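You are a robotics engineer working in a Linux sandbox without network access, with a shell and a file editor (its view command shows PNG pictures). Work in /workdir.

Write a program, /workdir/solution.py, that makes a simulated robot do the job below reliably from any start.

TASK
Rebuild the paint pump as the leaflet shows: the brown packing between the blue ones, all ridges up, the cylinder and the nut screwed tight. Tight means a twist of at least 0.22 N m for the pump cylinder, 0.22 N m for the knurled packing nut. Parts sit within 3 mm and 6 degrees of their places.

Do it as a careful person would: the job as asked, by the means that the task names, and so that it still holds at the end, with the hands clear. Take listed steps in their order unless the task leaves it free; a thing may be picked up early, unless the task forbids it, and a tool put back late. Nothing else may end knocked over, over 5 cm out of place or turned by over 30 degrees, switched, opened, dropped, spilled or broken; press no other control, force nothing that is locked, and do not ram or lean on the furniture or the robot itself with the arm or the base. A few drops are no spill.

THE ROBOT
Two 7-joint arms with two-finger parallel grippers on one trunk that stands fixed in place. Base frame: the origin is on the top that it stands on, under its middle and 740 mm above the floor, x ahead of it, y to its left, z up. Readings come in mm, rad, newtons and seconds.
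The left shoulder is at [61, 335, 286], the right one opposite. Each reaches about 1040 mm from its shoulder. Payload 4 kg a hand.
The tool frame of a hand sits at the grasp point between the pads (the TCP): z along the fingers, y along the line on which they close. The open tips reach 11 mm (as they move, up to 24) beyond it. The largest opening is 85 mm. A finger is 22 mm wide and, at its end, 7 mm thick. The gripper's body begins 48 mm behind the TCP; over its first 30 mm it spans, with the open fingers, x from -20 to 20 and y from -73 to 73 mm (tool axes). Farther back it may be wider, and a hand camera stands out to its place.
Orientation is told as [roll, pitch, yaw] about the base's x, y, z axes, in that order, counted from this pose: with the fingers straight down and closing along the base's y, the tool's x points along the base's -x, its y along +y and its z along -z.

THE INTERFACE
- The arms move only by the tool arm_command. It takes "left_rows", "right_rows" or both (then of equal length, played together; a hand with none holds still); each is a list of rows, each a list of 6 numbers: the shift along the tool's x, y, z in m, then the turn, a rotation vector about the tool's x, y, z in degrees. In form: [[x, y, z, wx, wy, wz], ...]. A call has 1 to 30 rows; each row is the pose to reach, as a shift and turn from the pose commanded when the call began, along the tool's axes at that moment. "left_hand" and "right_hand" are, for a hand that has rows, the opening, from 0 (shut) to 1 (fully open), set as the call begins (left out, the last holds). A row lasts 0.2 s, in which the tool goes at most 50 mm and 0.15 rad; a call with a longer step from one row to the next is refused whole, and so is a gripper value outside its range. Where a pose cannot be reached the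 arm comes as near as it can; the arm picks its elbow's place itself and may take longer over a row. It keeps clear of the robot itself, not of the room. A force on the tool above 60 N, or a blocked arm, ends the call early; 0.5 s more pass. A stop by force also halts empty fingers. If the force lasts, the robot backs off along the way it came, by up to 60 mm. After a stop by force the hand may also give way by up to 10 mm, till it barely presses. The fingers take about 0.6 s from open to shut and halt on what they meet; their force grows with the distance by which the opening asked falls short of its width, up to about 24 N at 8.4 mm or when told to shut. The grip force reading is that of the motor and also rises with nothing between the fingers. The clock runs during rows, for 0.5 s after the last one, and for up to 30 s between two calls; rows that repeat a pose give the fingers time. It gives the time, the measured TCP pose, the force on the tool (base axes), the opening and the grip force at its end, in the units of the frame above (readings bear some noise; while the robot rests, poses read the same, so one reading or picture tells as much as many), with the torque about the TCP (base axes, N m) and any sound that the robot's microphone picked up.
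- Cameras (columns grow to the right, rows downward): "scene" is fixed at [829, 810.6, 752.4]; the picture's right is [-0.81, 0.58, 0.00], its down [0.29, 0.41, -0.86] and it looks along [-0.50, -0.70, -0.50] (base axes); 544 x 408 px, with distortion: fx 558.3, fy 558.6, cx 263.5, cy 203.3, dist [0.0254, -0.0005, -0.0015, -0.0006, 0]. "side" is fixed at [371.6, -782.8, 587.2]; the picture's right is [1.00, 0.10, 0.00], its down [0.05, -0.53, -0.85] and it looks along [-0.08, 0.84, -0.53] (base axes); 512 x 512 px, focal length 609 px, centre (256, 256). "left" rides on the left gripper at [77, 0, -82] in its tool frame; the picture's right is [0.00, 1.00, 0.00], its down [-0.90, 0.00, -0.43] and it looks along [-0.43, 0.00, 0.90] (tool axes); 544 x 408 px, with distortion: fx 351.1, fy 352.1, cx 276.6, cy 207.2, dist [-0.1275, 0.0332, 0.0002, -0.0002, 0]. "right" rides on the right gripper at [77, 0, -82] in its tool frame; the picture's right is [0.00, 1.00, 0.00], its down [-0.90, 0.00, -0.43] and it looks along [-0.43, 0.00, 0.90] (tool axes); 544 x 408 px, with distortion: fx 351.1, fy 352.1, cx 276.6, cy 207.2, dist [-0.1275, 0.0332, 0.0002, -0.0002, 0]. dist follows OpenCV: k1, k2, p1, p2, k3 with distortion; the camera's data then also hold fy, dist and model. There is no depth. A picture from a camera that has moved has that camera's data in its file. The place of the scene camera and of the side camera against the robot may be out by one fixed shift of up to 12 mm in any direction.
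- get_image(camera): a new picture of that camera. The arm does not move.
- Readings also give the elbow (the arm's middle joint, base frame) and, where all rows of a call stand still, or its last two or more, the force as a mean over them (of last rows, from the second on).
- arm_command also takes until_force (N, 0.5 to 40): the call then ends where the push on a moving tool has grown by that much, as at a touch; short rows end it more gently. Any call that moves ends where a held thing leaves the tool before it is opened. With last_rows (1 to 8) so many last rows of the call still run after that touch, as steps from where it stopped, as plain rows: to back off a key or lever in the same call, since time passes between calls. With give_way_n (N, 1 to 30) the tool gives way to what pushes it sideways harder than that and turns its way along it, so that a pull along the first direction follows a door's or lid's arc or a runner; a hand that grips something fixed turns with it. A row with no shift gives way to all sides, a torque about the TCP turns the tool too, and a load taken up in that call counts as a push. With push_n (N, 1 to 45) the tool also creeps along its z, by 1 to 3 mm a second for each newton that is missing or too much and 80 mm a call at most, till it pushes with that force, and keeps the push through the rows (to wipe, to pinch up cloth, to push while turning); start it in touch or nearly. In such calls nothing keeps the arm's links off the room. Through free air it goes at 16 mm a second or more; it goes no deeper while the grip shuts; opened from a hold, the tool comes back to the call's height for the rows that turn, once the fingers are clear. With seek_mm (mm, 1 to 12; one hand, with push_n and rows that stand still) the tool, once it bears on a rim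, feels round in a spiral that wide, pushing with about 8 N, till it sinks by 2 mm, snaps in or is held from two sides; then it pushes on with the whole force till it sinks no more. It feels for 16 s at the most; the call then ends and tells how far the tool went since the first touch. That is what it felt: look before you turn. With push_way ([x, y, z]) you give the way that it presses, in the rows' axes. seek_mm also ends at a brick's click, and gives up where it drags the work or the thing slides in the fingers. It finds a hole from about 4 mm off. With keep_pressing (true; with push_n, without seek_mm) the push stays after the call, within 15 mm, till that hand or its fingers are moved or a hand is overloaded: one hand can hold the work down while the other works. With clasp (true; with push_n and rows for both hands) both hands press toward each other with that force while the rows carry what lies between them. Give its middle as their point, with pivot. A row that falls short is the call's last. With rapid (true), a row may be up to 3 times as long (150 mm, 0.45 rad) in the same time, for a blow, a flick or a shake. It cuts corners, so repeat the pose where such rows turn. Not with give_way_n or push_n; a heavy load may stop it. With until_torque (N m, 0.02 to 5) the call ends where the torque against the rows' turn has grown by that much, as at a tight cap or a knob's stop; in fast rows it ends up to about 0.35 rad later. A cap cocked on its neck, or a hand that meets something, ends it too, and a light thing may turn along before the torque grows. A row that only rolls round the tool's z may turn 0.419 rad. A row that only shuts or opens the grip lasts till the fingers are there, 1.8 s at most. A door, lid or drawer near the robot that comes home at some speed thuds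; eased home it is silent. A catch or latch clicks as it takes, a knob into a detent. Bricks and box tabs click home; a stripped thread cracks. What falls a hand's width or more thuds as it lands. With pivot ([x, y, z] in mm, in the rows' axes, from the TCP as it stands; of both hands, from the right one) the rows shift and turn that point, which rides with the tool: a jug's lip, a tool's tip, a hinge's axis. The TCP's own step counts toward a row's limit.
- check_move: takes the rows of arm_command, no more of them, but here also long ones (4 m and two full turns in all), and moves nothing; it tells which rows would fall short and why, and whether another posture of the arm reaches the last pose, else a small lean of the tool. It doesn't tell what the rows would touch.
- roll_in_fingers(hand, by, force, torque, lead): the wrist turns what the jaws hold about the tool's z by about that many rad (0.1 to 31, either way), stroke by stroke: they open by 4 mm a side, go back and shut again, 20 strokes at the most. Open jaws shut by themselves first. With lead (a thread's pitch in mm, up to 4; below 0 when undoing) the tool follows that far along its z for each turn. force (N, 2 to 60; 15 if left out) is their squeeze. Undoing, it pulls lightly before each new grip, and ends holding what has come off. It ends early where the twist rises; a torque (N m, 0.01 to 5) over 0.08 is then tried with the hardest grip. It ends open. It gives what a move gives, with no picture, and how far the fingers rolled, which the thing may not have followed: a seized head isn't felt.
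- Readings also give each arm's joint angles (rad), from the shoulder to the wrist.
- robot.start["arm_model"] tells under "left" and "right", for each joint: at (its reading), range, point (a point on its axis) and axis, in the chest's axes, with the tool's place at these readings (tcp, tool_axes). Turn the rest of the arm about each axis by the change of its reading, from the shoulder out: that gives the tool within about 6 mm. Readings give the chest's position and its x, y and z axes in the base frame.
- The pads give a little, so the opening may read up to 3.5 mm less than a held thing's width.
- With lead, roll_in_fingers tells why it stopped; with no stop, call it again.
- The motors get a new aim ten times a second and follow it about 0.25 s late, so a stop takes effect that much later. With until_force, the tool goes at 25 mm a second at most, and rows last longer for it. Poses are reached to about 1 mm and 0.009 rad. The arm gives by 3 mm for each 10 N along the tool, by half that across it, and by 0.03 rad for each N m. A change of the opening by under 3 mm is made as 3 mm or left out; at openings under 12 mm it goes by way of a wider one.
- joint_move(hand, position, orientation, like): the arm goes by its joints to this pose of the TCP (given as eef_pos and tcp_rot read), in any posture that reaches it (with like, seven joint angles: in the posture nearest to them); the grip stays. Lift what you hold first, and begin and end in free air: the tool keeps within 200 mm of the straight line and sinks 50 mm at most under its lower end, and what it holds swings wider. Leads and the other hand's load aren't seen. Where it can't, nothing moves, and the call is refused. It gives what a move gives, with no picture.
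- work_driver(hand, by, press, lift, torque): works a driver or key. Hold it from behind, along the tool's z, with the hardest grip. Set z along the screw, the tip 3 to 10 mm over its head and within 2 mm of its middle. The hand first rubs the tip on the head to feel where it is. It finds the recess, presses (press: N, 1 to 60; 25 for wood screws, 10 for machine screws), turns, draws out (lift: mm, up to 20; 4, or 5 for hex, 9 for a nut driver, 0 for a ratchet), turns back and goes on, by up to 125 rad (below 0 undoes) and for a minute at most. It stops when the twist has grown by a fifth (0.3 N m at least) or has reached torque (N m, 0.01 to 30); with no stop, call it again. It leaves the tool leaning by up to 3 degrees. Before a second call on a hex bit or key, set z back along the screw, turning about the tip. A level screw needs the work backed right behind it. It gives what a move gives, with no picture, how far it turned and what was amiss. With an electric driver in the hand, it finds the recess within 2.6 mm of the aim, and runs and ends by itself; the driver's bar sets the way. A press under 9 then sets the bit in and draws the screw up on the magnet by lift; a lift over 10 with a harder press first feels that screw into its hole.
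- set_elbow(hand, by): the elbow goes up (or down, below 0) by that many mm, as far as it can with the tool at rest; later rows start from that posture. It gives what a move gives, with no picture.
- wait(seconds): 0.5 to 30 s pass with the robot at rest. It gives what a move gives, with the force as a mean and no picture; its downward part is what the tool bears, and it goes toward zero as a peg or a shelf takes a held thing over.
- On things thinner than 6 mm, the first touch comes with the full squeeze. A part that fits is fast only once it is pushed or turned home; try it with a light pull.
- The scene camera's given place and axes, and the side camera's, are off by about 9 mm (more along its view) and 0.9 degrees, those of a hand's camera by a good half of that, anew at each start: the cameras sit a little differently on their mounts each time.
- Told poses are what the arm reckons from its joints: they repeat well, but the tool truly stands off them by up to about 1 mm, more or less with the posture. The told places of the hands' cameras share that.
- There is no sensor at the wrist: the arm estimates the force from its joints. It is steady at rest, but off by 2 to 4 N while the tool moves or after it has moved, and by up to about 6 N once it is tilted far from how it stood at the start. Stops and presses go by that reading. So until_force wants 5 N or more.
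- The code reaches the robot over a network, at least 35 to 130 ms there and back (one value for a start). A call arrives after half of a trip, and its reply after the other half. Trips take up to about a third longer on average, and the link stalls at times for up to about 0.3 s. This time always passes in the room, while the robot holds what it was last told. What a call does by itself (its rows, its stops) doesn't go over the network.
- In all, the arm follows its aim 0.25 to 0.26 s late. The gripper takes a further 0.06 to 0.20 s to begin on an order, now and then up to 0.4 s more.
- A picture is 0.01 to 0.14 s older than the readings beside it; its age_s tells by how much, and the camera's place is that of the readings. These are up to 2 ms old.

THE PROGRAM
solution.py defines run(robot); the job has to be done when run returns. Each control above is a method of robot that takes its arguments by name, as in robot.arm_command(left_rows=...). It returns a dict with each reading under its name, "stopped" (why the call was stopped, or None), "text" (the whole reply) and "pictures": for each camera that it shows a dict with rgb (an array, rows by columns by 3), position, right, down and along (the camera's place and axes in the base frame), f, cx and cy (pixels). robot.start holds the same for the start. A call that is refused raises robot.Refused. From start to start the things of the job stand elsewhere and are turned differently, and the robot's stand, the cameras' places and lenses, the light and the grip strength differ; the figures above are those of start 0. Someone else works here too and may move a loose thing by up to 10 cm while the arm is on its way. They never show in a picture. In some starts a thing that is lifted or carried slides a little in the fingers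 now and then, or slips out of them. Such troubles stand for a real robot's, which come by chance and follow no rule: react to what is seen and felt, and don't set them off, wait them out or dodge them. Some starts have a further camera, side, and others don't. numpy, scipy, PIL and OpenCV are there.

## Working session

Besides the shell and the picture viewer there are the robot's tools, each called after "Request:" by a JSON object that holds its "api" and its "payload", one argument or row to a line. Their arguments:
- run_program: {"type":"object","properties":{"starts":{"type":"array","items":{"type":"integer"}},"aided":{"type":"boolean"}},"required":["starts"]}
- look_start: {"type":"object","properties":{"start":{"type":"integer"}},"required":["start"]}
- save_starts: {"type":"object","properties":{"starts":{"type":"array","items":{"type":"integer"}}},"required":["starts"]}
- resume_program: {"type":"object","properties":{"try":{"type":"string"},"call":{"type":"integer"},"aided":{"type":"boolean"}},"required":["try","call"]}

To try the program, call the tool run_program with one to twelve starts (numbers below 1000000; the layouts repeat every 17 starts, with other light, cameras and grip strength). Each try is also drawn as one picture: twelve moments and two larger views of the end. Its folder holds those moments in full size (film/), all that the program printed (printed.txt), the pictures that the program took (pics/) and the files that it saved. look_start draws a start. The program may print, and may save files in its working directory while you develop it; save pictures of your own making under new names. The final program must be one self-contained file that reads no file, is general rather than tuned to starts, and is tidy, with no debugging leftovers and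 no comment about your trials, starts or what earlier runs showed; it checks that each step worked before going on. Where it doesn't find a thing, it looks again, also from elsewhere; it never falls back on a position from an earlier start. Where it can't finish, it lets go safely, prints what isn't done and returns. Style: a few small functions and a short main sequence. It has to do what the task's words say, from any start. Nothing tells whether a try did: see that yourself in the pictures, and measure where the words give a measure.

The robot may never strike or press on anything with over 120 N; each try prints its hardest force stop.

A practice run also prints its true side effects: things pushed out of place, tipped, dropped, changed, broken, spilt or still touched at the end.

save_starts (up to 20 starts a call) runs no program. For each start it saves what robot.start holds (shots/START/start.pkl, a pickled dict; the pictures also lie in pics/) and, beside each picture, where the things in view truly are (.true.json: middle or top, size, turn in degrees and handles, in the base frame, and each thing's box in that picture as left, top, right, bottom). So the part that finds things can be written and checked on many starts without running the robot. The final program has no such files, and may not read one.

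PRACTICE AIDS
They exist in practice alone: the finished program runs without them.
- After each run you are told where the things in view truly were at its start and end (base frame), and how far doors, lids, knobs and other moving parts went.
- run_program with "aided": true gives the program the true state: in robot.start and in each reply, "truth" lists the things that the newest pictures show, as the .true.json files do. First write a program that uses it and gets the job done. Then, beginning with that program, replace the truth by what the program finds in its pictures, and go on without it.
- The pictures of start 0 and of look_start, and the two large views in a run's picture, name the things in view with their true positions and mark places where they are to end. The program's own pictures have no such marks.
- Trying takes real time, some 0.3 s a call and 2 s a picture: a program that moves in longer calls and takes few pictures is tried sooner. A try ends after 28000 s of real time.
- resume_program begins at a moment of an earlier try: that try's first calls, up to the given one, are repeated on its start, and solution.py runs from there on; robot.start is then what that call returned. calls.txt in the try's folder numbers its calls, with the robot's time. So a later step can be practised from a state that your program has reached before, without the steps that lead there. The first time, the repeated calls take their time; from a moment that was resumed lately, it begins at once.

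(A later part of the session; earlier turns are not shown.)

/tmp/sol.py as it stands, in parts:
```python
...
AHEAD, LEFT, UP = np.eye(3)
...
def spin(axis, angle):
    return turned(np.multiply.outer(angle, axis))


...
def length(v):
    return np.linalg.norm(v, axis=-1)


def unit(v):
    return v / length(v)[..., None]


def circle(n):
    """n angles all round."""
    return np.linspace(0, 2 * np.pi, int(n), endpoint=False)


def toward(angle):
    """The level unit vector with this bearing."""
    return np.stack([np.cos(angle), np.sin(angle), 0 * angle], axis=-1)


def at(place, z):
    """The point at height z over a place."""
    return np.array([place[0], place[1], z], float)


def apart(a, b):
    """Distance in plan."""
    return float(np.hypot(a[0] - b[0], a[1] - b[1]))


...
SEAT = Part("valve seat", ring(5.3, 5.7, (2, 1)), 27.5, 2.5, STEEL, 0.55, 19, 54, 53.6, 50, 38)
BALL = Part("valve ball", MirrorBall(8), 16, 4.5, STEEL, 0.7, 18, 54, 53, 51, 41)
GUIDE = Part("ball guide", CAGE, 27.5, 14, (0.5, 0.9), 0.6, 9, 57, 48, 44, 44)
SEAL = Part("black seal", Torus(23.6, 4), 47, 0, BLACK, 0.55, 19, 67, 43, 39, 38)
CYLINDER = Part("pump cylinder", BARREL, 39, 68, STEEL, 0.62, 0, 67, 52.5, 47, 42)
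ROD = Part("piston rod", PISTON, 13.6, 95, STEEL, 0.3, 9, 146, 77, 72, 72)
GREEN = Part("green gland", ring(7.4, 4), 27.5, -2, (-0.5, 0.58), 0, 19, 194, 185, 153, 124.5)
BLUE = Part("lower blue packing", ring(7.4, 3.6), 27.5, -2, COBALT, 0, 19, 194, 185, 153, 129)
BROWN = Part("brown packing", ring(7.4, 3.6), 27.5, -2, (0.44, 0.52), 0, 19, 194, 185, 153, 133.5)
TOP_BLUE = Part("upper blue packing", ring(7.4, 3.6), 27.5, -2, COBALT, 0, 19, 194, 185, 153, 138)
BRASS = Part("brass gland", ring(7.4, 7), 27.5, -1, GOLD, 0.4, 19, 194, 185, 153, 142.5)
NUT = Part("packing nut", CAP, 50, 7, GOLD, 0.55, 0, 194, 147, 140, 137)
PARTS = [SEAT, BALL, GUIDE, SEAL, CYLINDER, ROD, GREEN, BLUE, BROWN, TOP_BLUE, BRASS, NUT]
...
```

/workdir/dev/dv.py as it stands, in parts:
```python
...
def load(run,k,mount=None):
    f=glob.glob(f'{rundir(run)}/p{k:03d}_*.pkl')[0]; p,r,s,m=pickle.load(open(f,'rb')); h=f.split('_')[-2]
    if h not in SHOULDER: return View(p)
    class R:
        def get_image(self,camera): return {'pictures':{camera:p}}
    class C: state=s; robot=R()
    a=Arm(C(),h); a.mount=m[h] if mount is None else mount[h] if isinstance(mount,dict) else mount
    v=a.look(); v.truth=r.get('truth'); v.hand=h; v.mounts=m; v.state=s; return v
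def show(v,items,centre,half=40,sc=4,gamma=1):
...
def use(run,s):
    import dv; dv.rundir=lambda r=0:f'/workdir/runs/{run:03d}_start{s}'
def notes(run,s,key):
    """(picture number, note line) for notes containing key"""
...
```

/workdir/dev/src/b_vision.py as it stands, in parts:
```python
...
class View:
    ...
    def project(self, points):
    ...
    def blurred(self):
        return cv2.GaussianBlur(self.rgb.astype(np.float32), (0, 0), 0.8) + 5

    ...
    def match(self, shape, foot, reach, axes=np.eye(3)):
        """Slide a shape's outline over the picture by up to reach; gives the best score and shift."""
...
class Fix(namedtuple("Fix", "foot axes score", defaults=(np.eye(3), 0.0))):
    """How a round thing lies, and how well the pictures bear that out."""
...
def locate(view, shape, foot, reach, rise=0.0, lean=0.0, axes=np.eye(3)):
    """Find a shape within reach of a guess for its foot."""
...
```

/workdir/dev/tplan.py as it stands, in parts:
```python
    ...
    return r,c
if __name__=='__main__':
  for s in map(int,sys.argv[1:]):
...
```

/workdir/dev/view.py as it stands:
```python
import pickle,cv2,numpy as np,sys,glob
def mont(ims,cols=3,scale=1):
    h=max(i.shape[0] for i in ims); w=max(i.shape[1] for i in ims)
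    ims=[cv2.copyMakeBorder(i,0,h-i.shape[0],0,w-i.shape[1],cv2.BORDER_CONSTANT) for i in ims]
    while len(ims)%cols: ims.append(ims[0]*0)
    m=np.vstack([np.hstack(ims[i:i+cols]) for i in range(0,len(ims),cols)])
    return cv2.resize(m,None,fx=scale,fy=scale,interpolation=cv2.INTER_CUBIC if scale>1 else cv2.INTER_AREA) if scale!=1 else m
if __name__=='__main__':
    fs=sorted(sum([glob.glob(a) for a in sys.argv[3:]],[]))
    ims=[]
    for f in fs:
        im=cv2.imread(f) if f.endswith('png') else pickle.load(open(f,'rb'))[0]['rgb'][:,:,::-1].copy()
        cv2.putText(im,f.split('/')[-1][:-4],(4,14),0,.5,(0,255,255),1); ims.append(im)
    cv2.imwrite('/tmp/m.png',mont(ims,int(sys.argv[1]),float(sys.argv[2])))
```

```bash
cd /workdir && for s in 3 7; do python3 dev/story.py 030 $s | grep -v -e inhand -e ' cal ' -e leaflet -e parts -e inspect -e roll_ | sed 's/^ *//' | awk '/^spot/{split($0,a,"]"); split(a[3],b," "); printf "%s ", b[1]; next} {print substr($0,1,130)}'; done
```

```text
vise [ 289.84 -300.32 0. ] [ 290.87 -314.11 -3.9 ] 0.7891006469726562 | p1 
calibrated right [-3.08 -0.43 -5.52] [-0.1 0.15 -0.4 ] [ 293. -314.86 0. ] 0.47906110099130095 | 
calibrated left [ 7.01 -1.51 6.47] [0.35 0.45 0.26] [ 293.3 -314.75 0. ] 0.4650456253940979 | 
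fit valve seat after call 32 | 
0.65 0.67 oracle 17 22 [72.0, 114.0, 3.0] 180 165 165 | p22 [72, 114, 3]t180
0.75 0.74 REFUSED joint_move it found no way there; nothing moved {'position': [-4.36, 186.37, 115.91], 'like': [-0.03, -0.86, -2.3, 2.16, -
REFUSED joint_move it found no way there; nothing moved {'position': [-84.59, 135.37, 122.32], 'like': [0.18, -0.52, -2.12, 2.28, 
REFUSED joint_move it found no way there; nothing moved {'position': [-165.8, 204.25, 161.45], 'like': [0.31, -0.36, -2.27, 2.14, 
REFUSED joint_move it found no way there; nothing moved {'position': [-129.09, 78.26, 151.75], 'like': [-0.04, -0.38, -2.47, 2.16,
REFUSED joint_move it found no way there; nothing moved {'position': [-32.54, 142.26, 115.91], 'like': [0.04, -0.87, -2.31, 2.09, 
REFUSED joint_move it found no way there; nothing moved {'position': [-197.43, 186.24, 174.26], 'like': [0.35, -0.56, -2.18, 1.93,
oracle 25 29 [41.0, 141.0, 3.0] 0 0 0 | p29 [41, 141, 3]t0
0.86 0.91 109   451  237.1 arm_c r [40.1, 139.9, 30.3] [0.0, -0.11, -2.36] w 0.0 23.5 F [-0.4, 0.5, -0.8] stopped in row 4 (right hand): the
oracle 32 37 [27.0, 155.0, 3.0] 0 0 0 | p37 [27, 155, 3]t0
0.76 0.87 lowered 52.1
fit valve ball after call 144 | 
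0.53 0.61 oracle 45 50 [196.0, -47.0, 8.0] 1 -75 -75 | p50 [196, -47, 8]t1
0.81 0.69 lowered 50.6
fit ball guide after call 189 | 
tumble trouble the right arm finds no clear way | 
oracle 54 58 [25.0, -146.0, 21.0] 0 -135 -135 | p58 [25, -146, 21]t0
0.79 0.77 oracle 61 65 [182.0, -393.0, 14.0] 90 -135 -135 | p65 [182, -393, 14]t90
0.68 0.72 REFUSED joint_move it found no way there; nothing moved {'position': [181.1, -446.59, 130.52], 'like': [1.45, -0.54, 2.23, 2.25, 0
REFUSED joint_move it found no way there; nothing moved {'position': [224.91, -499.12, 124.96], 'like': [1.5, -0.55, 2.24, 2.15, 0
REFUSED joint_move it found no way there; nothing moved {'position': [194.65, -461.91, 121.29], 'like': [1.47, -0.52, 2.25, 2.26, 
REFUSED joint_move it found no way there; nothing moved {'position': [231.89, -476.52, 121.53], 'like': [1.41, -0.62, 2.12, 2.19, 
REFUSED joint_move it found no way there; nothing moved {'position': [243.88, -502.86, 130.52], 'like': [1.64, -0.64, 2.36, 2.0, 0
REFUSED joint_move it found no way there; nothing moved {'position': [228.45, -484.76, 150.31], 'like': [1.58, -0.52, 2.26, 2.09, 
REFUSED joint_move it found no way there; nothing moved {'position': [269.15, -541.11, 169.34], 'like': [1.58, -0.51, 2.36, 1.93, 
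oracle 68 73 [229.0, -449.0, 12.0] 0 171 171 | p73 [229, -449, 12]t0
0.83 0.84 lowered 43.9
fit black seal after call 282 | 
0.95 0.96 oracle 81 86 [220.0, -58.0, 2.0] 0 -75 -75 | p86 [220, -58, 2]t0
0.83 0.71 lowered 39.8
fit pump cylinder after call 330 | 
0.75 0.71 oracle 94 99 [214.0, -52.0, 52.0] 0 135 135 | p99 [214, -52, 52]t0
0.84 0.78 lowered 48.7
fit piston rod after call 405 | 
0.55 0.71 REFUSED joint_move it found no way there; nothing moved {'position': [285.83, -131.41, 110.52], 'like': [-0.61, 1.18, -1.01, 1.96,
oracle 108 113 [189.0, -37.0, 9.0] 92 -43 -45 | p113 [189, -37, 9]t92
0.44 0.44 REFUSED joint_move it found no way there; nothing moved {'position': [289.4, -89.69, 167.48], 'like': [-0.39, 1.02, -1.14, 1.81, 0
oracle 116 121 [215.0, -46.0, 61.0] 0 51 51 | p121 [215, -46, 61]t0
0.64 0.61 lowered 72.9
fit green gland after call 481 | 
0.75 0.75 oracle 129 133 [221.0, -452.0, 3.0] 180 -75 -75 | p133 [221, -452, 3]t180
0.9 0.89 REFUSED joint_move it found no way there; nothing moved {'position': [139.48, -493.74, 118.71], 'like': [0.54, -0.82, 2.27, 2.32, 
REFUSED joint_move it found no way there; nothing moved {'position': [96.92, -496.56, 132.47], 'like': [0.51, -0.46, 2.02, 2.39, 0
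REFUSED joint_move it found no way there; nothing moved {'position': [96.7, -602.16, 111.72], 'like': [0.58, -0.55, 2.21, 2.29, 0.
oracle 136 140 [202.0, -459.0, 3.0] 0 30 30 | p140 [202, -459, 3]t0
0.9 0.89 lowered 152.81
fit lower blue packing after call 555 | 
0.8 0.82 oracle 148 152 [213.0, -457.0, 2.0] 180 -135 -135 | p152 [213, -457, 2]t180 [404, -508, 21]t0
0.9 0.92 REFUSED joint_move it found no way there; nothing moved {'position': [151.82, -503.79, 118.31], 'like': [1.11, -0.88, 2.33, 2.01, 
REFUSED joint_move it found no way there; nothing moved {'position': [155.67, -584.68, 135.32], 'like': [1.04, -0.61, 2.17, 2.05, 
REFUSED joint_move it found no way there; nothing moved {'position': [177.66, -373.93, 182.82], 'like': [0.8, 0.71, 1.69, 2.31, -0
REFUSED joint_move it found no way there; nothing moved {'position': [177.66, -373.93, 182.82], 'like': [0.8, 0.71, 1.69, 2.31, -0
REFUSED joint_move it found no way there; nothing moved {'position': [177.66, -373.93, 182.82], 'like': [0.8, 0.71, 1.69, 2.31, -0
REFUSED joint_move it found no way there; nothing moved {'position': [177.66, -373.93, 182.82], 'like': [0.8, 0.71, 1.69, 2.31, -0
REFUSED joint_move it found no way there; nothing moved {'position': [177.66, -373.93, 182.82], 'like': [0.8, 0.71, 1.69, 2.31, -0
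REFUSED joint_move it found no way there; nothing moved {'position': [177.66, -373.93, 182.82], 'like': [0.8, 0.71, 1.69, 2.31, -0
REFUSED joint_move it found no way there; nothing moved {'position': [174.25, -382.16, 182.82], 'like': [1.56, -0.71, 1.46, 2.31, 
REFUSED joint_move it found no way there; nothing moved {'position': [174.25, -382.16, 182.82], 'like': [1.56, -0.71, 1.46, 2.31, 
REFUSED joint_move it found no way there; nothing moved {'position': [174.25, -382.16, 182.82], 'like': [1.56, -0.71, 1.46, 2.31, 
REFUSED joint_move it found no way there; nothing moved {'position': [174.25, -382.16, 182.82], 'like': [1.56, -0.71, 1.46, 2.31, 
REFUSED joint_move it found no way there; nothing moved {'position': [174.32, -408.29, 172.03], 'like': [1.48, -0.7, 1.49, 2.31, 0
REFUSED joint_move it found no way there; nothing moved {'position': [174.25, -382.16, 182.82], 'like': [1.56, -0.71, 1.46, 2.31, 
REFUSED joint_move it found no way there; nothing moved {'position': [174.25, -348.02, 182.82], 'like': [1.37, 0.69, 1.76, 2.37, -
REFUSED joint_move it found no way there; nothing moved {'position': [174.25, -348.02, 182.82], 'like': [1.37, 0.69, 1.76, 2.37, -
REFUSED joint_move it found no way there; nothing moved {'position': [174.25, -348.02, 182.82], 'like': [1.37, 0.69, 1.76, 2.37, -
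REFUSED joint_move it found no way there; nothing moved {'position': [174.25, -348.02, 182.82], 'like': [1.37, 0.69, 1.76, 2.37, -
REFUSED joint_move it found no way there; nothing moved {'position': [174.25, -348.02, 182.82], 'like': [1.37, 0.69, 1.76, 2.37, -
REFUSED joint_move it found no way there; nothing moved {'position': [153.52, -398.07, 182.82], 'like': [0.99, -0.69, 1.39, 2.37, 
REFUSED joint_move it found no way there; nothing moved {'position': [153.52, -398.07, 182.82], 'like': [0.99, -0.69, 1.39, 2.37, 
REFUSED joint_move it found no way there; nothing moved {'position': [153.52, -398.07, 182.82], 'like': [0.99, -0.69, 1.39, 2.37, 
REFUSED joint_move it found no way there; nothing moved {'position': [153.52, -398.07, 182.82], 'like': [0.99, -0.69, 1.39, 2.37, 
REFUSED joint_move it found no way there; nothing moved {'position': [153.52, -398.07, 182.82], 'like': [0.99, -0.69, 1.39, 2.37, 
oracle 155 158 [171.0, -431.0, 2.0] 0 75 75 | p158 [171, -431, 2]t0 [404, -508, 21]t0
0.9 0.88 lowered 153.
fit brown packing after call 637 | 
0.74 0.76 oracle 166 170 [225.0, -458.0, 2.0] 180 -135 -135 | p170 [225, -458, 2]t180
0.89 0.9 oracle 173 177 [206.0, -434.0, 2.0] 0 135 135 | p177 [206, -434, 2]t0
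0.86 0.86 lowered 153.2
fit upper blue packing after call 710 | 
0.78 0.79 oracle 185 189 [221.0, -447.0, 2.0] 180 -45 -45 | p189 [294, -315, 132]t0 [221, -447, 2]t180
0.9 0.91 REFUSED joint_move it found no way there; nothing moved {'position': [157.06, -493.57, 118.31], 'like': [0.94, -0.86, 2.3, 2.12, 0
oracle 192 196 [193.0, -431.0, 2.0] 0 60 60 | p196 [294, -315, 132]t0 [193, -431, 2]t0
0.89 0.89 lowered 152.9
fit brass gland after call 781 | 
0.76 0.8 oracle 204 208 [210.0, -440.0, 4.0] 180 -135 -135 | p208 [210, -440, 4]t180
0.87 0.89 REFUSED joint_move it found no way there; nothing moved {'position': [150.08, -496.63, 120.71], 'like': [1.09, -0.87, 2.32, 2.03, 
REFUSED joint_move it found no way there; nothing moved {'position': [187.69, -598.58, 155.72], 'like': [1.05, -0.56, 2.14, 2.02, 
REFUSED joint_move it found no way there; nothing moved {'position': [111.68, -551.68, 124.62], 'like': [0.94, -0.48, 2.36, 2.2, 0
REFUSED joint_move it found no way there; nothing moved {'position': [174.49, -370.98, 182.82], 'like': [0.81, 0.71, 1.7, 2.32, -0
REFUSED joint_move it found no way there; nothing moved {'position': [174.49, -370.98, 182.82], 'like': [0.81, 0.71, 1.7, 2.32, -0
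REFUSED joint_move it found no way there; nothing moved {'position': [174.49, -370.98, 182.82], 'like': [0.81, 0.71, 1.7, 2.32, -0
REFUSED joint_move it found no way there; nothing moved {'position': [174.49, -370.98, 182.82], 'like': [0.81, 0.71, 1.7, 2.32, -0
REFUSED joint_move it found no way there; nothing moved {'position': [174.49, -370.98, 182.82], 'like': [0.81, 0.71, 1.7, 2.32, -0
REFUSED joint_move it found no way there; nothing moved {'position': [174.49, -370.98, 182.82], 'like': [0.81, 0.71, 1.7, 2.32, -0
REFUSED joint_move it found no way there; nothing moved {'position': [171.08, -379.21, 182.82], 'like': [1.55, -0.71, 1.44, 2.32, 
REFUSED joint_move it found no way there; nothing moved {'position': [171.08, -379.21, 182.82], 'like': [1.55, -0.71, 1.44, 2.32, 
REFUSED joint_move it found no way there; nothing moved {'position': [171.08, -379.21, 182.82], 'like': [1.55, -0.71, 1.44, 2.32, 
REFUSED joint_move it found no way there; nothing moved {'position': [171.08, -379.21, 182.82], 'like': [1.55, -0.71, 1.44, 2.32, 
REFUSED joint_move it found no way there; nothing moved {'position': [171.08, -379.21, 182.82], 'like': [1.55, -0.71, 1.44, 2.32, 
REFUSED joint_move it found no way there; nothing moved {'position': [150.35, -395.12, 182.82], 'like': [0.97, -0.69, 1.37, 2.38, 
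REFUSED joint_move it found no way there; nothing moved {'position': [150.35, -395.12, 182.82], 'like': [0.97, -0.69, 1.37, 2.38, 
REFUSED joint_move it found no way there; nothing moved {'position': [150.35, -395.12, 182.82], 'like': [0.97, -0.69, 1.37, 2.38, 
REFUSED joint_move it found no way there; nothing moved {'position': [150.35, -395.12, 182.82], 'like': [0.97, -0.69, 1.37, 2.38, 
REFUSED joint_move it found no way there; nothing moved {'position': [150.35, -395.12, 182.82], 'like': [0.97, -0.69, 1.37, 2.38, 
REFUSED joint_move it found no way there; nothing moved {'position': [150.35, -395.12, 182.82], 'like': [0.97, -0.69, 1.37, 2.38, 
REFUSED joint_move it found no way there; nothing moved {'position': [175.65, -362.14, 182.82], 'like': [0.99, 0.7, 1.71, 2.33, -0
REFUSED joint_move it found no way there; nothing moved {'position': [175.65, -362.14, 182.82], 'like': [0.99, 0.7, 1.71, 2.33, -0
REFUSED joint_move it found no way there; nothing moved {'position': [175.65, -362.14, 182.82], 'like': [0.99, 0.7, 1.71, 2.33, -0
REFUSED joint_move it found no way there; nothing moved {'position': [175.65, -362.14, 182.82], 'like': [0.99, 0.7, 1.71, 2.33, -0
REFUSED joint_move it found no way there; nothing moved {'position': [175.65, -362.14, 182.82], 'like': [0.99, 0.7, 1.71, 2.33, -0
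oracle 211 214 [169.0, -425.0, 4.0] 0 75 75 | p214 [169, -425, 4]t0
0.93 0.91 lowered 153.01
fit packing nut after call 866 | 
0.82 0.85 REFUSED joint_move it found no way there; nothing moved {'position': [452.29, -318.0, 129.04], 'like': [-1.8, -0.92, -2.56, 1.54, 
oracle 222 225 [476.0, -379.0, 13.0] 0 -111 -111 | p225 [476, -379, 13]t0
0.86 0.86 REFUSED joint_move it found no way there; nothing moved {'position': [413.13, -263.39, 128.98], 'like': [-1.62, -0.89, -2.34, 1.79
REFUSED joint_move it found no way there; nothing moved {'position': [450.9, -348.51, 128.98], 'like': [-1.79, -0.95, -2.58, 1.43,
REFUSED joint_move it found no way there; nothing moved {'position': [396.84, -275.88, 128.98], 'like': [-1.57, -0.85, -2.53, 1.73
REFUSED joint_move it found no way there; nothing moved {'position': [446.69, -296.66, 128.98], 'like': [-1.68, -0.9, -2.56, 1.59,
oracle 228 231 [504.0, -355.0, 13.0] 0 -101 -101 | p231 [504, -355, 13]t0
0.87 0.86 lowered 143.
vise [ 295.22 -330.65 0. ] [ 293.43 -313.48 -0.38] 0.7626895904541016 | p1 
calibrated right [ 2.21 -2.14 -0.94] [-0.03 -0.49 -0.28] [ 293.78 -314.64 0. ] 0.43636913210898787 | 
calibrated left [3.83 0.55 9.04] [-0. -0.01 -0.24] [ 293.17 -314.73 0. ] 0.46540486352433463 | 
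fit valve seat after call 31 | 
0.73 0.62 oracle 17 22 [256.0, -56.0, 3.0] 0 -169 -169 | p22 [256, -56, 3]t0
0.85 0.91 lowered 51.8
fit valve ball after call 79 | 
0.68 0.7 oracle 30 35 [212.0, -14.0, 8.0] 2 45 45 | p35 [212, -14, 8]t2
0.75 0.74 lowered 51.2
fit ball guide after call 123 | 
0.77 0.79 oracle 41 46 [147.0, 33.0, 14.0] 90 -51 -45 | p46 [147, 33, 14]t90
0.73 0.75 oracle 49 54 [115.0, 88.0, 12.0] 180 -45 -45 | p54 [115, 88, 12]t180
0.91 0.89 REFUSED joint_move it found no way there; nothing moved {'position': [155.22, 73.52, 93.18], 'like': [-0.06, 1.23, -0.96, 2.38, -2
REFUSED joint_move it found no way there; nothing moved {'position': [155.22, 73.52, 93.18], 'like': [-0.06, 1.23, -0.96, 2.38, -2
REFUSED joint_move it found no way there; nothing moved {'position': [155.22, 73.52, 93.18], 'like': [-0.06, 1.23, -0.96, 2.38, -2
REFUSED joint_move it found no way there; nothing moved {'position': [155.22, 73.52, 93.18], 'like': [-0.06, 1.23, -0.96, 2.38, -2
REFUSED joint_move it found no way there; nothing moved {'position': [155.22, 73.52, 93.18], 'like': [-0.06, 1.23, -0.96, 2.38, -2
REFUSED joint_move it found no way there; nothing moved {'position': [155.22, 73.52, 93.18], 'like': [-0.06, 1.23, -0.96, 2.38, -2
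oracle 57 62 [170.0, 75.0, 14.0] 90 135 135 | p62 [170, 75, 14]t90
0.71 0.74 oracle 65 70 [152.0, 85.0, 12.0] 0 136 136 | p70 [152, 85, 12]t0
0.83 0.82 lowered 44.09
fit black seal after call 270 | 
0.96 0.97 oracle 78 83 [200.0, -9.0, 2.0] 0 -146 -146 | p83 [200, -9, 2]t0
0.84 0.85 lowered 38.6
fit pump cylinder after call 320 | 
0.78 0.72 oracle 91 96 [173.0, 82.0, 22.0] 94 -75 -75 | p96 [173, 82, 22]t94
0.59 0.6 oracle 99 104 [160.0, 65.0, 52.0] 0 -120 -120 | p104 [160, 65, 52]t0
0.88 0.81 lowered 48.9
fit piston rod after call 427 | 
0.6 0.72 REFUSED joint_move it found no way there; nothing moved {'position': [307.85, -132.85, 110.52], 'like': [-0.75, 1.17, -1.02, 2.07,
oracle 113 118 [242.0, -15.0, 9.0] 92 -62 -60 | p118 [242, -15, 9]t92
0.53 0.52 REFUSED joint_move it found no way there; nothing moved {'position': [324.25, -138.01, 167.44], 'like': [-0.63, 1.01, -1.16, 1.88,
oracle 121 126 [263.0, -76.0, 61.0] 0 -128 -128 | p126 [263, -76, 61]t0
0.69 0.71 lowered 72.3
fit green gland after call 510 | 
0.81 0.75 oracle 134 139 [195.0, -437.0, 3.0] 180 -120 -120 | p139 [195, -437, 3]t180
0.86 0.79 REFUSED joint_move it found no way there; nothing moved {'position': [121.77, -472.67, 90.18], 'like': [-2.79, 1.22, -0.96, 2.23, 
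oracle 142 146 [206.0, -415.0, 13.0] 90 30 30 | p146 [206, -415, 13]t90
0.69 0.54 oracle 149 153 [197.0, -447.0, 13.0] 90 30 30 | p153 [197, -447, 13]t90
0.7 0.46 oracle 156 160 [190.0, -401.0, 3.0] 0 105 105 | p160 [190, -401, 3]t0
0.94 0.05 oracle 163 165 [247.0, -394.0, 3.0] 0 105 105 | p165 [247, -394, 3]t0
!! no hand can take the where it lies | 
fit lower blue packing after call 634 | 
0.84 0.81 oracle 168 173 [279.0, -129.0, 2.0] 0 -86 -86 | p173 [279, -129, 2]t0 [364, -507, 21]t0
0.95 0.92 lowered 153.
fit brown packing after call 687 | 
0.76 0.75 oracle 181 185 [160.0, -433.0, 2.0] 180 -105 -105 | p185 [160, -433, 2]t180
0.89 0.91 REFUSED joint_move it found no way there; nothing moved {'position': [167.85, -494.95, 118.31], 'like': [-1.61, 0.77, -0.44, 1.97,
oracle 188 192 [167.0, -420.0, 2.0] 0 90 90 | p192 [167, -420, 2]t0
0.94 0.93 lowered 152.41
fit upper blue packing after call 763 | 
0.82 0.79 oracle 200 205 [195.0, -480.0, 2.0] 180 -150 -150 | p205 [294, -315, 127]t0 [195, -480, 2]t180
0.91 0.91 REFUSED joint_move it found no way there; nothing moved {'position': [114.53, -500.59, 118.31], 'like': [-2.4, 0.69, -0.48, 2.26, 
oracle 208 212 [175.0, -466.0, 2.0] 0 30 30 | p212 [294, -315, 127]t0 [175, -466, 2]t0
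0.9 0.9 lowered 152.9
fit brass gland after call 843 | 
0.75 0.88 REFUSED joint_move it found no way there; nothing moved {'position': [125.76, -516.87, 92.18], 'like': [0.62, -1.22, 2.17, 2.0, 0.
oracle 220 225 [184.0, -459.0, 4.0] 180 -135 -135 | p225 [184, -459, 4]t180
0.87 0.89 REFUSED joint_move it found no way there; nothing moved {'position': [123.67, -470.75, 120.71], 'like': [0.83, -0.84, 2.29, 2.18, 
REFUSED joint_move it found no way there; nothing moved {'position': [73.89, -532.1, 178.26], 'like': [0.94, -0.36, 2.36, 2.12, 0.
REFUSED joint_move it found no way there; nothing moved {'position': [169.26, -353.3, 182.82], 'like': [0.9, 0.7, 1.72, 2.34, -0.4
REFUSED joint_move it found no way there; nothing moved {'position': [169.26, -353.3, 182.82], 'like': [0.9, 0.7, 1.72, 2.34, -0.4
REFUSED joint_move it found no way there; nothing moved {'position': [169.26, -353.3, 182.82], 'like': [0.9, 0.7, 1.72, 2.34, -0.4
REFUSED joint_move it found no way there; nothing moved {'position': [169.26, -353.3, 182.82], 'like': [0.9, 0.7, 1.72, 2.34, -0.4
REFUSED joint_move it found no way there; nothing moved {'position': [177.91, -374.95, 203.32], 'like': [0.94, 0.7, 1.77, 2.27, -0
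REFUSED joint_move it found no way there; nothing moved {'position': [169.26, -353.3, 182.82], 'like': [0.9, 0.7, 1.72, 2.34, -0.4
REFUSED joint_move it found no way there; nothing moved {'position': [170.43, -344.46, 182.82], 'like': [1.08, 0.7, 1.73, 2.35, -0
REFUSED joint_move it found no way there; nothing moved {'position': [170.43, -344.46, 182.82], 'like': [1.08, 0.7, 1.73, 2.35, -0
REFUSED joint_move it found no way there; nothing moved {'position': [170.43, -344.46, 182.82], 'like': [1.08, 0.7, 1.73, 2.35, -0
REFUSED joint_move it found no way there; nothing moved {'position': [170.43, -344.46, 182.82], 'like': [1.08, 0.7, 1.73, 2.35, -0
REFUSED joint_move it found no way there; nothing moved {'position': [170.43, -344.46, 182.82], 'like': [1.08, 0.7, 1.73, 2.35, -0
REFUSED joint_move it found no way there; nothing moved {'position': [170.43, -344.46, 182.82], 'like': [1.08, 0.7, 1.73, 2.35, -0
oracle 228 231 [155.0, -404.0, 4.0] 0 60 60 | p231 [155, -404, 4]t0
0.9 0.91 lowered 152.9
fit packing nut after call 921 | 
0.82 0.81 REFUSED joint_move it found no way there; nothing moved {'position': [135.57, -500.15, 106.2], 'like': [0.97, -1.19, 2.14, 1.91, 0
oracle 239 242 [157.0, -411.0, 25.0] 90 -105 -105 | p242 [157, -411, 25]t90
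no tumble | 
0.72 0.66 REFUSED joint_move it found no way there; nothing moved {'position': [128.28, -491.86, 119.13], 'like': [0.89, -1.05, 2.02, 2.05, 
oracle 245 248 [152.0, -415.0, 13.0] 0 171 171 | p248 [152, -415, 13]t0
0.83 0.85 lowered 182.65
lowered 143.54
```

```bash
cd /workdir && cat > dev/cases.py <<'E'
import sys; sys.path.insert(0,'/workdir/dev')
from dv import *
import dv,re
BY={p.name:p for p in PARTS}
def cases(runs=((30,3),(30,7),(30,14))):
    for run,s in runs:
        use(run,s)
        for n,l in notes(run,s,'oracle'):
            m=re.match(r'oracle (.*?) (\d+) (\d+) \[(.*)\] (\S+) (\S+)',l)
            p=BY[m[1]]; c=np.array(eval(m[4]),float); tilt=np.radians(float(m[5])); b=np.radians(float(m[6]))
            if apart(c,(115,30))<5: continue
            if p in (BALL,SEAL) or tilt<.1: tilt=b=0
            ax=spin(UP,b)@spin(LEFT,tilt); foot=c-p.shape.height/2*ax[:,2]
            yield dict(run=run,s=s,part=p,pics=range(int(m[2]),int(m[3])+1),centre=c,tilt=round(np.degrees(tilt)),lie=Fix(foot,ax))
def views(c):
    use(c['run'],c['s']); return [load(c['run'],k) for k in c['pics']]
E
python3 - <<'E'
import sys; sys.path.insert(0,'/workdir/dev')
from cases import *
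rows=[]
for c in cases():
    if c['s']==3 and c['part'] in (SEAT,GREEN,BLUE,BROWN,BRASS):
        vs=views(c)[-2:]; rows+=[show(v,[],c['centre'],half=36,sc=4,gamma=.8) for v in vs]; print(c['part'].name,c['tilt'])
rows=rows[:4]+rows[6:]
cv2.imwrite('/tmp/a.png',np.vstack([np.hstack(rows[i:i+4]) for i in range(0,20,4)]))
E
```

```text
valve seat 180
valve seat 0
valve seat 0
green gland 180
green gland 0
lower blue packing 180
lower blue packing 0
brown packing 180
brown packing 0
brass gland 180
brass gland 0
```

View /tmp/a.png

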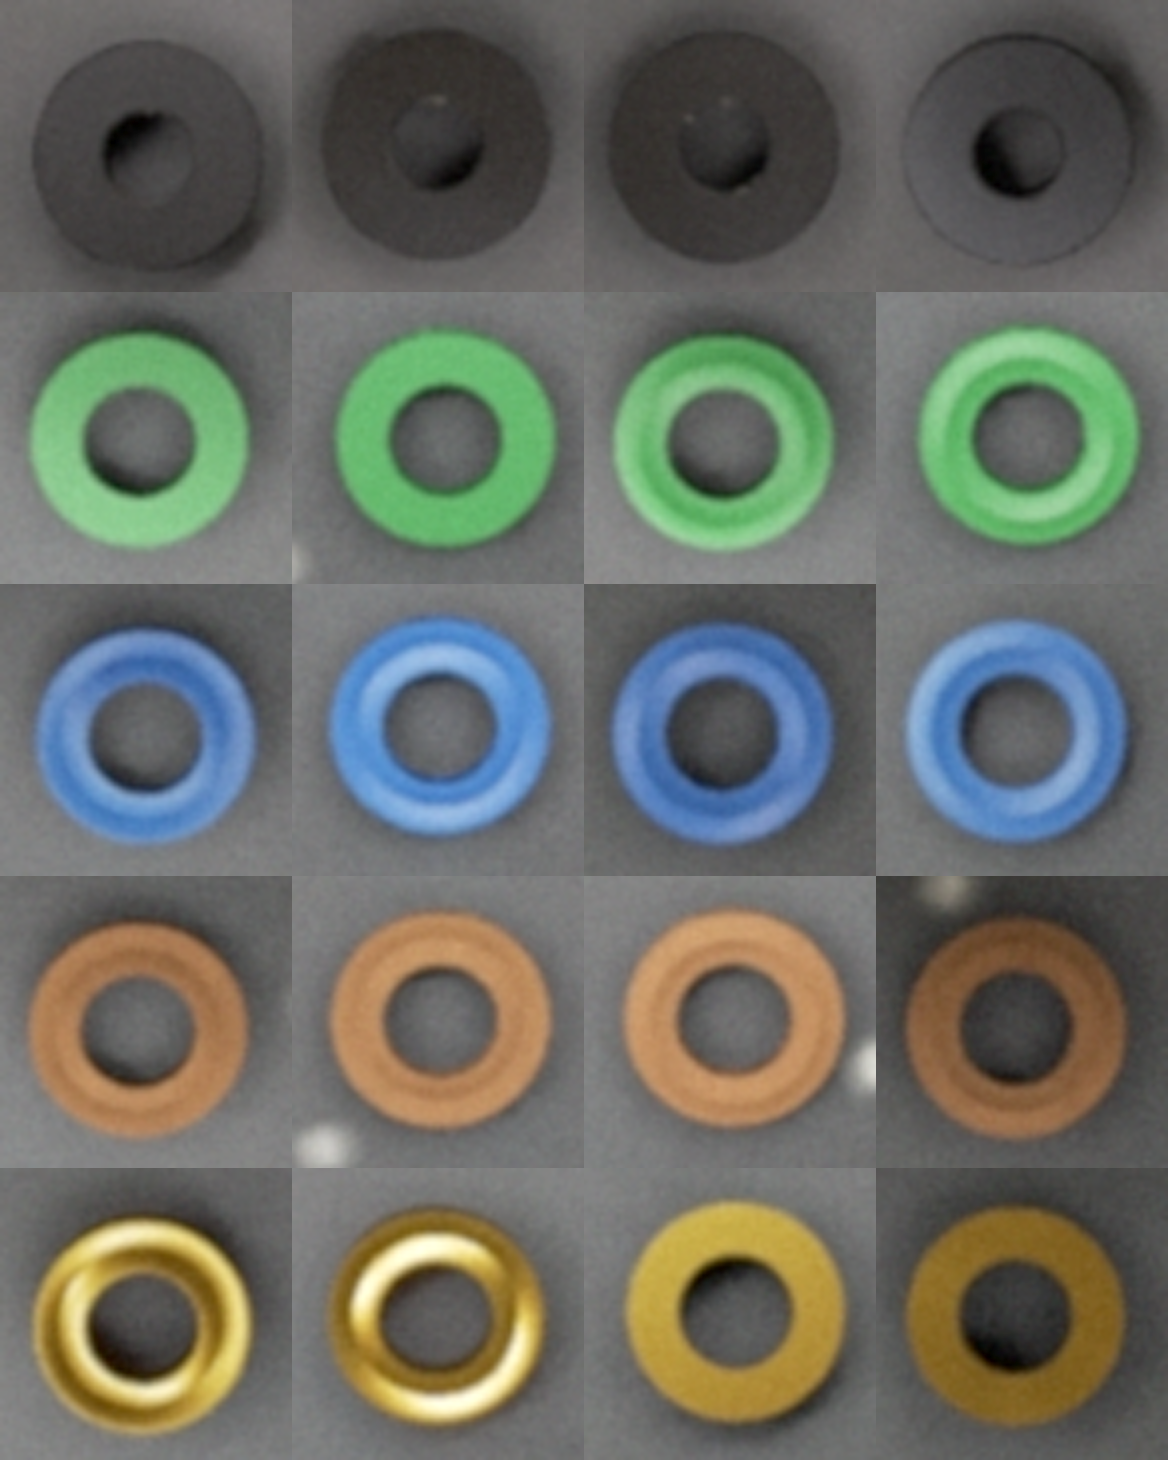

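```bash
cd /workdir && python3 - <<'E'
import sys; sys.path.insert(0,'/workdir/dev')
from cases import *
rows=[]
for c in cases():
    if c['part'] in (BLUE,BROWN,TOP_BLUE):
        use(c['run'],c['s']); ks=list(c['pics'])+[c['pics'][-1]+1,c['pics'][-1]+2]
        vs=[load(c['run'],k) for k in ks]
        ang=[round(np.degrees(np.arccos(unit(v.eye-c['centre'])[2]))) for v in vs]
        print(c['s'],c['part'].name,c['tilt'],ang,[round(length(v.eye-c['centre'])) for v in vs])
        rows.append(show(vs[-1],[],c['centre'],half=40,sc=4,gamma=.8))
rows+=[rows[0]*0]*(12-len(rows))
cv2.imwrite('/tmp/a.png',np.vstack([np.hstack(rows[i:i+4]) for i in range(0,12,4)]))
E
```

```text
3 lower blue packing 180 [24, 30, 12, 13, 13, 32, 18] [313, 308, 293, 182, 182, 237, 167]
3 lower blue packing 0 [30, 3, 1, 1, 36, 45] [307, 287, 182, 182, 228, 147]
3 brown packing 180 [23, 30, 11, 13, 13, 32, 18] [311, 307, 292, 182, 182, 237, 166]
3 brown packing 0 [30, 14, 23, 13, 1, 36, 45] [307, 302, 311, 182, 183, 228, 147]
3 upper blue packing 180 [32, 25, 13, 13, 13, 32, 18] [313, 294, 274, 182, 182, 237, 166]
3 upper blue packing 0 [30, 13, 20, 13, 1, 36, 45] [309, 301, 306, 182, 182, 228, 146]
7 lower blue packing 0 [23, 20, 18, 25, 25, 25, 20, 31] [297, 271, 287, 168, 168, 168, 230, 153]
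7 brown packing 180 [35, 17, 19, 1, 1, 31, 17] [319, 302, 278, 177, 178, 232, 162]
7 brown packing 0 [31, 15, 32, 1, 1, 9, 22] [307, 299, 310, 178, 178, 225, 150]
7 upper blue packing 180 [26, 28, 17, 14, 1, 14, 32, 17] [312, 295, 294, 178, 178, 178, 232, 163]
7 upper blue packing 0 [34, 13, 31, 13, 1, 37, 46] [315, 269, 305, 178, 178, 222, 143]
```

View /tmp/a.png

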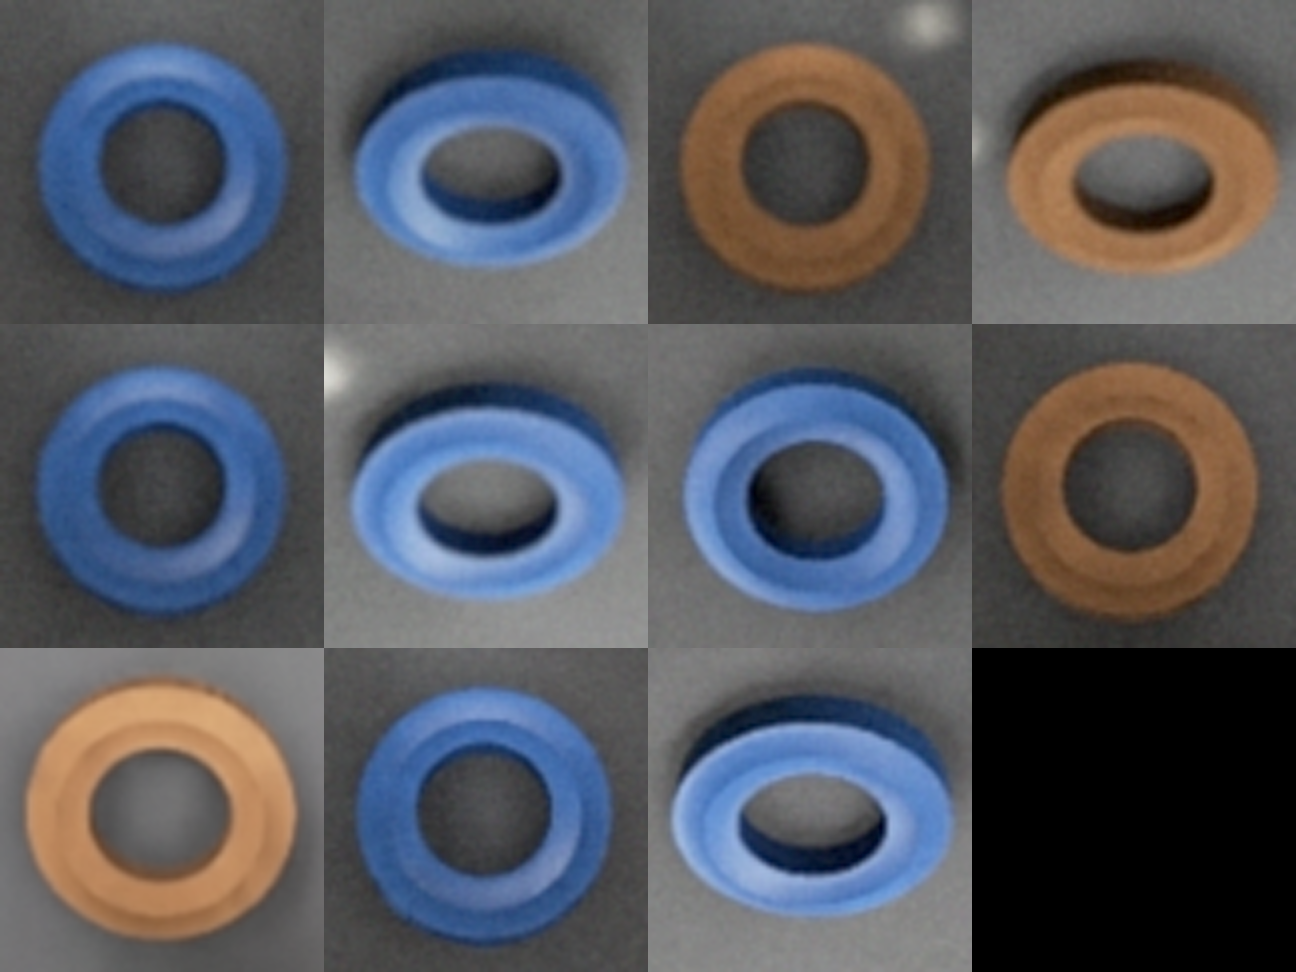

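```bash
cd /workdir && cat > dev/ridge.py <<'E'
import sys; sys.path.insert(0,'/workdir/dev')
from cases import *
from scipy.ndimage import gaussian_filter1d
DZ=np.arange(-2,2.01,.25)
def relief(v,part,fix,R=10.63):
    out=toward(circle(64)); top=fix.foot+part.shape.height*UP
    img=np.log(v.blurred.sum(axis=2)); res=[]
    for dz in DZ:
        px=v.project(top+dz*UP+np.array([R-.5,R+.5])[:,None,None]*out).astype(np.float32)
        a=cv2.remap(img,px[...,0],px[...,1],cv2.INTER_CUBIC)
        res.append(np.abs(gaussian_filter1d(a[1]-a[0],2,mode='wrap')).mean())
    return np.array(res)*100
def line(v,part,foot,tag):
    fix=locate(v,part.shape,foot,4); e=relief(v,part,fix)
    print(tag,part.name[:7],round(np.degrees(np.arccos(unit(v.eye-foot)[2]))),round(length(v.eye-foot)),' '.join(f'{x:4.1f}' for x in e[2:-2]),' peak',DZ[e.argmax()],' %.2f'%np.log(e[11:14].sum()/e[3:6].sum()))
if __name__=='__main__':
  for c in cases():
    if c['part'] in (GREEN,BLUE,BROWN,TOP_BLUE,BRASS) and c['tilt'] in (0,180):
        use(c['run'],c['s']); ks=[c['pics'][-1]+1,c['pics'][-1]+2]
        for k in ks:
            v=load(c['run'],k)
            if unit(v.eye-c['centre'])[2]<.9: line(v,c['part'],at(c['centre'],1. if c['tilt'] and c['part'] is not BRASS else 0),f"{c['s']} {c['tilt']:3d}")
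  for s in (8,14,15,16,19,20,28):
    use(29,s)
    for n,l in notes(29,s,'spot brown')[-1:]+notes(29,s,'spot lower')[-1:]:
        line(load(29,n),BROWN if 'brown' in l else BLUE,np.array(l[l.index('[')+1:l.index(']')].split(),float),f'{s:2d} peg')
E
python3 dev/ridge.py
```

```text
3 180 green g 32 237  0.6  0.5  0.5  0.4  0.4  0.4  0.4  0.4  0.4  0.5  0.5  0.5  0.4  peak -2.0  -0.02
3   0 green g 30 231  6.7  7.4  8.0  8.7  9.3 10.0 10.6 11.1 11.5 11.8 11.9 12.1 12.1  peak 1.5  0.40
3   0 green g 39 151  6.5  6.8  7.2  7.8  8.7  9.7 11.0 12.6 14.3 15.9 17.1 18.0 18.2  peak 1.5  0.84
3 180 lower b 32 238  7.9  7.6  7.2  6.8  6.2  5.4  4.6  3.8  3.1  2.5  2.2  2.2  2.4  peak -1.75  -1.15
3   0 lower b 36 229  4.8  5.2  5.6  6.1  6.6  7.1  7.7  8.3  8.8  9.3  9.6  9.7  9.7  peak 1.25  0.53
3   0 lower b 45 148  4.5  4.4  4.7  5.1  5.4  5.6  5.8  6.1  6.9  8.3  9.9 11.3 12.1  peak 1.75  0.73
3 180 brown p 32 238  4.7  4.7  4.8  4.7  4.6  4.4  4.1  3.8  3.5  3.1  2.7  2.3  1.9  peak -1.0  -0.56
3   0 brown p 36 230  2.3  2.2  2.1  2.2  2.3  2.7  3.3  3.8  4.3  4.8  5.3  5.6  5.7  peak 1.5  0.89
3   0 brown p 44 148  3.9  3.0  2.7  2.9  3.0  2.9  2.8  3.1  3.9  5.6  7.1  8.3  9.0  peak 1.5  0.90
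3 180 upper b 32 237  7.8  7.5  7.0  6.4  5.8  5.1  4.4  3.5  2.6  2.1  1.9  2.0  2.3  peak -1.75  -1.26
3   0 upper b 36 230  4.4  4.5  4.5  4.4  4.4  4.5  4.7  5.0  5.3  5.6  5.9  6.1  6.2  peak 1.5  0.28
3   0 upper b 44 148  5.7  5.2  5.5  6.0  6.1  6.1  5.9  5.6  5.4  5.5  6.3  7.4  8.3  peak 1.75  0.14
3 180 brass g 31 240 19.5 17.2 15.0 12.8 10.4  7.8  5.2  3.7  3.5  4.6  6.0  7.4  8.9  peak -2.0  -0.92
7 180 green g 54 217  5.6  3.4  1.9  0.9  0.5  0.4  0.3  0.4  0.5  0.6  0.7  1.1  1.9  peak -2.0  -0.97
7 180 green g 62 135 11.7  6.9  3.5  2.0  1.0  0.7  0.7  0.7  1.1  1.4  1.4  3.4  7.7  peak -2.0  -0.70
7   0 green g 53 237  7.1  4.6  4.0  4.1  4.8  5.4  5.5  5.4  5.0  4.6  4.6  4.8  4.8  peak -2.0  0.10
7   0 green g 62 165 12.8  7.3  3.5  1.2  1.5  2.0  2.3  2.5  2.5  2.9  3.4  4.5  5.3  peak -2.0  -0.11
7   0 lower b 31 154  7.4  7.9  8.4  9.2 10.1 11.0 12.0 13.3 15.0 16.6 17.9 19.0 19.6  peak 1.75  0.74
7 180 brown p 31 233  4.7  5.1  5.3  5.3  5.2  4.9  4.5  4.1  3.7  3.2  2.8  2.4  2.1  peak -0.75  -0.61
7 180 upper b 31 233 10.7 10.6 10.2  9.6  8.7  7.7  6.5  5.1  3.9  2.9  2.6  2.7  3.0  peak -1.5  -1.31
7   0 upper b 36 224  5.5  5.4  5.3  5.0  4.8  4.8  5.0  5.5  5.9  6.4  6.8  7.0  7.1  peak 1.5  0.25
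7   0 upper b 46 144  5.7  5.3  5.8  6.0  5.8  5.6  5.3  5.1  5.3  5.7  6.6  7.7  8.3  peak -2.0  0.16
7 180 brass g 31 236 33.1 31.5 29.1 26.1 22.7 19.1 15.5 12.0  8.3  6.8  7.4  8.7 10.1  peak -2.0  -1.33
7   0 brass g 43 224  1.9  1.4  1.3  1.3  1.2  1.1  1.0  0.9  0.9  0.9  1.0  1.1  1.3  peak -2.0  -0.29
7   0 brass g 52 143  3.9  2.5  1.7  1.5  1.6  1.7  1.8  1.9  2.0  2.2  2.4  2.7  3.0  peak -2.0  0.26
 8 peg brown p 31 156  2.6  2.9  3.2  3.9  4.7  5.7  7.0  8.6 10.2 11.7 12.9 13.3 12.9  peak 1.25  1.33
 8 peg lower b 31 155  8.0  8.6  9.3 10.3 12.0 13.8 16.0 18.4 20.8 22.8 24.1 24.8 24.6  peak 1.25  0.93
14 peg brown p 30 151  5.1  5.7  6.4  7.1  8.0  9.1 10.3 11.6 12.8 13.8 14.5 14.8 14.7  peak 1.25  0.81
14 peg lower b 30 152  8.2  9.1 10.1 11.3 12.7 14.0 15.6 17.2 18.7 19.9 20.8 21.2 21.2  peak 1.5  0.71
15 peg brown p 31 151  3.9  3.9  3.8  3.8  3.9  4.1  4.8  5.5  6.7  8.6 10.4 11.8 12.8  peak 1.75  0.99
15 peg lower b 30 151  6.3  6.4  6.6  6.7  7.1  7.9  9.0 10.1 11.2 12.7 14.6 16.4 17.8  peak 2.0  0.80
16 peg brown p 31 141  2.9  3.2  3.6  4.4  5.4  6.6  7.9  9.3 10.9 12.3 13.5 14.2 14.2  peak 1.25  1.27
16 peg lower b 31 141  9.4 10.0 10.9 12.1 13.5 15.0 16.8 18.9 20.9 22.7 24.1 25.0 25.0  peak 1.5  0.78
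19 peg brown p 30 145  3.1  3.3  3.9  4.7  5.6  6.8  8.2  9.8 11.5 13.1 14.3 15.1 15.1  peak 1.25  1.28
19 peg lower b 29 145  7.2  7.8  8.7  9.8 11.4 13.3 15.3 17.6 20.1 22.4 24.3 25.5 25.7  peak 1.5  1.01
20 peg brown p 30 150  2.9  3.1  3.5  4.1  4.9  5.8  7.0  8.2  9.4 10.6 11.5 11.9 11.9  peak 1.25  1.16
20 peg lower b 30 151  5.7  6.2  6.7  7.5  8.6  9.8 11.1 13.0 14.8 16.4 17.7 18.5 18.7  peak 1.5  0.95
28 peg brown p 31 152  2.4  2.3  2.2  2.2  2.4  2.9  3.4  4.3  6.1  8.0  9.5 10.8 11.8  peak 1.75  1.46
28 peg lower b 31 152  6.8  7.1  7.7  8.3  9.1 10.1 11.4 12.8 14.4 16.2 17.9 19.3 20.2  peak 2.0  0.84
```

```bash
cd /workdir && python3 - <<'E'
import sys; sys.path.insert(0,'/workdir/dev')
from cases import *
rows=[]
for c in cases():
    p=c['part']
    if (p is GUIDE and c['s']==7) or (p in (NUT,CYLINDER,ROD,GREEN) and c['tilt'] not in (0,180) and c['s']==7) or (p in (BALL,SEAL) and c['s']==14):
        use(c['run'],c['s']); half=int(max(p.shape.radius*1.4,p.shape.height*.6)*2.1)+4
        for k in (c['pics'][-1],c['pics'][-1]+2):
            v=load(c['run'],k); sh=p.shape.fallen if c['tilt'] else p.shape
            f=locate(v,sh,c['lie'].foot,3,axes=c['lie'].axes)
            rows.append(cv2.resize(show(v,[(sh,f)] if k>c['pics'][-1] else [],c['centre'],half=half,sc=4,gamma=.8),(250,250),interpolation=cv2.INTER_AREA))
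        print(p.name,c['tilt'])
rows+=[rows[0]*0]*(24-len(rows))
cv2.imwrite('/tmp/a.png',np.vstack([np.hstack(rows[i:i+6]) for i in range(0,24,6)]))
E
```

```text
ball guide 90
ball guide 180
ball guide 90
ball guide 0
pump cylinder 94
piston rod 92
green gland 90
green gland 90
packing nut 90
valve ball 0
black seal 0
```

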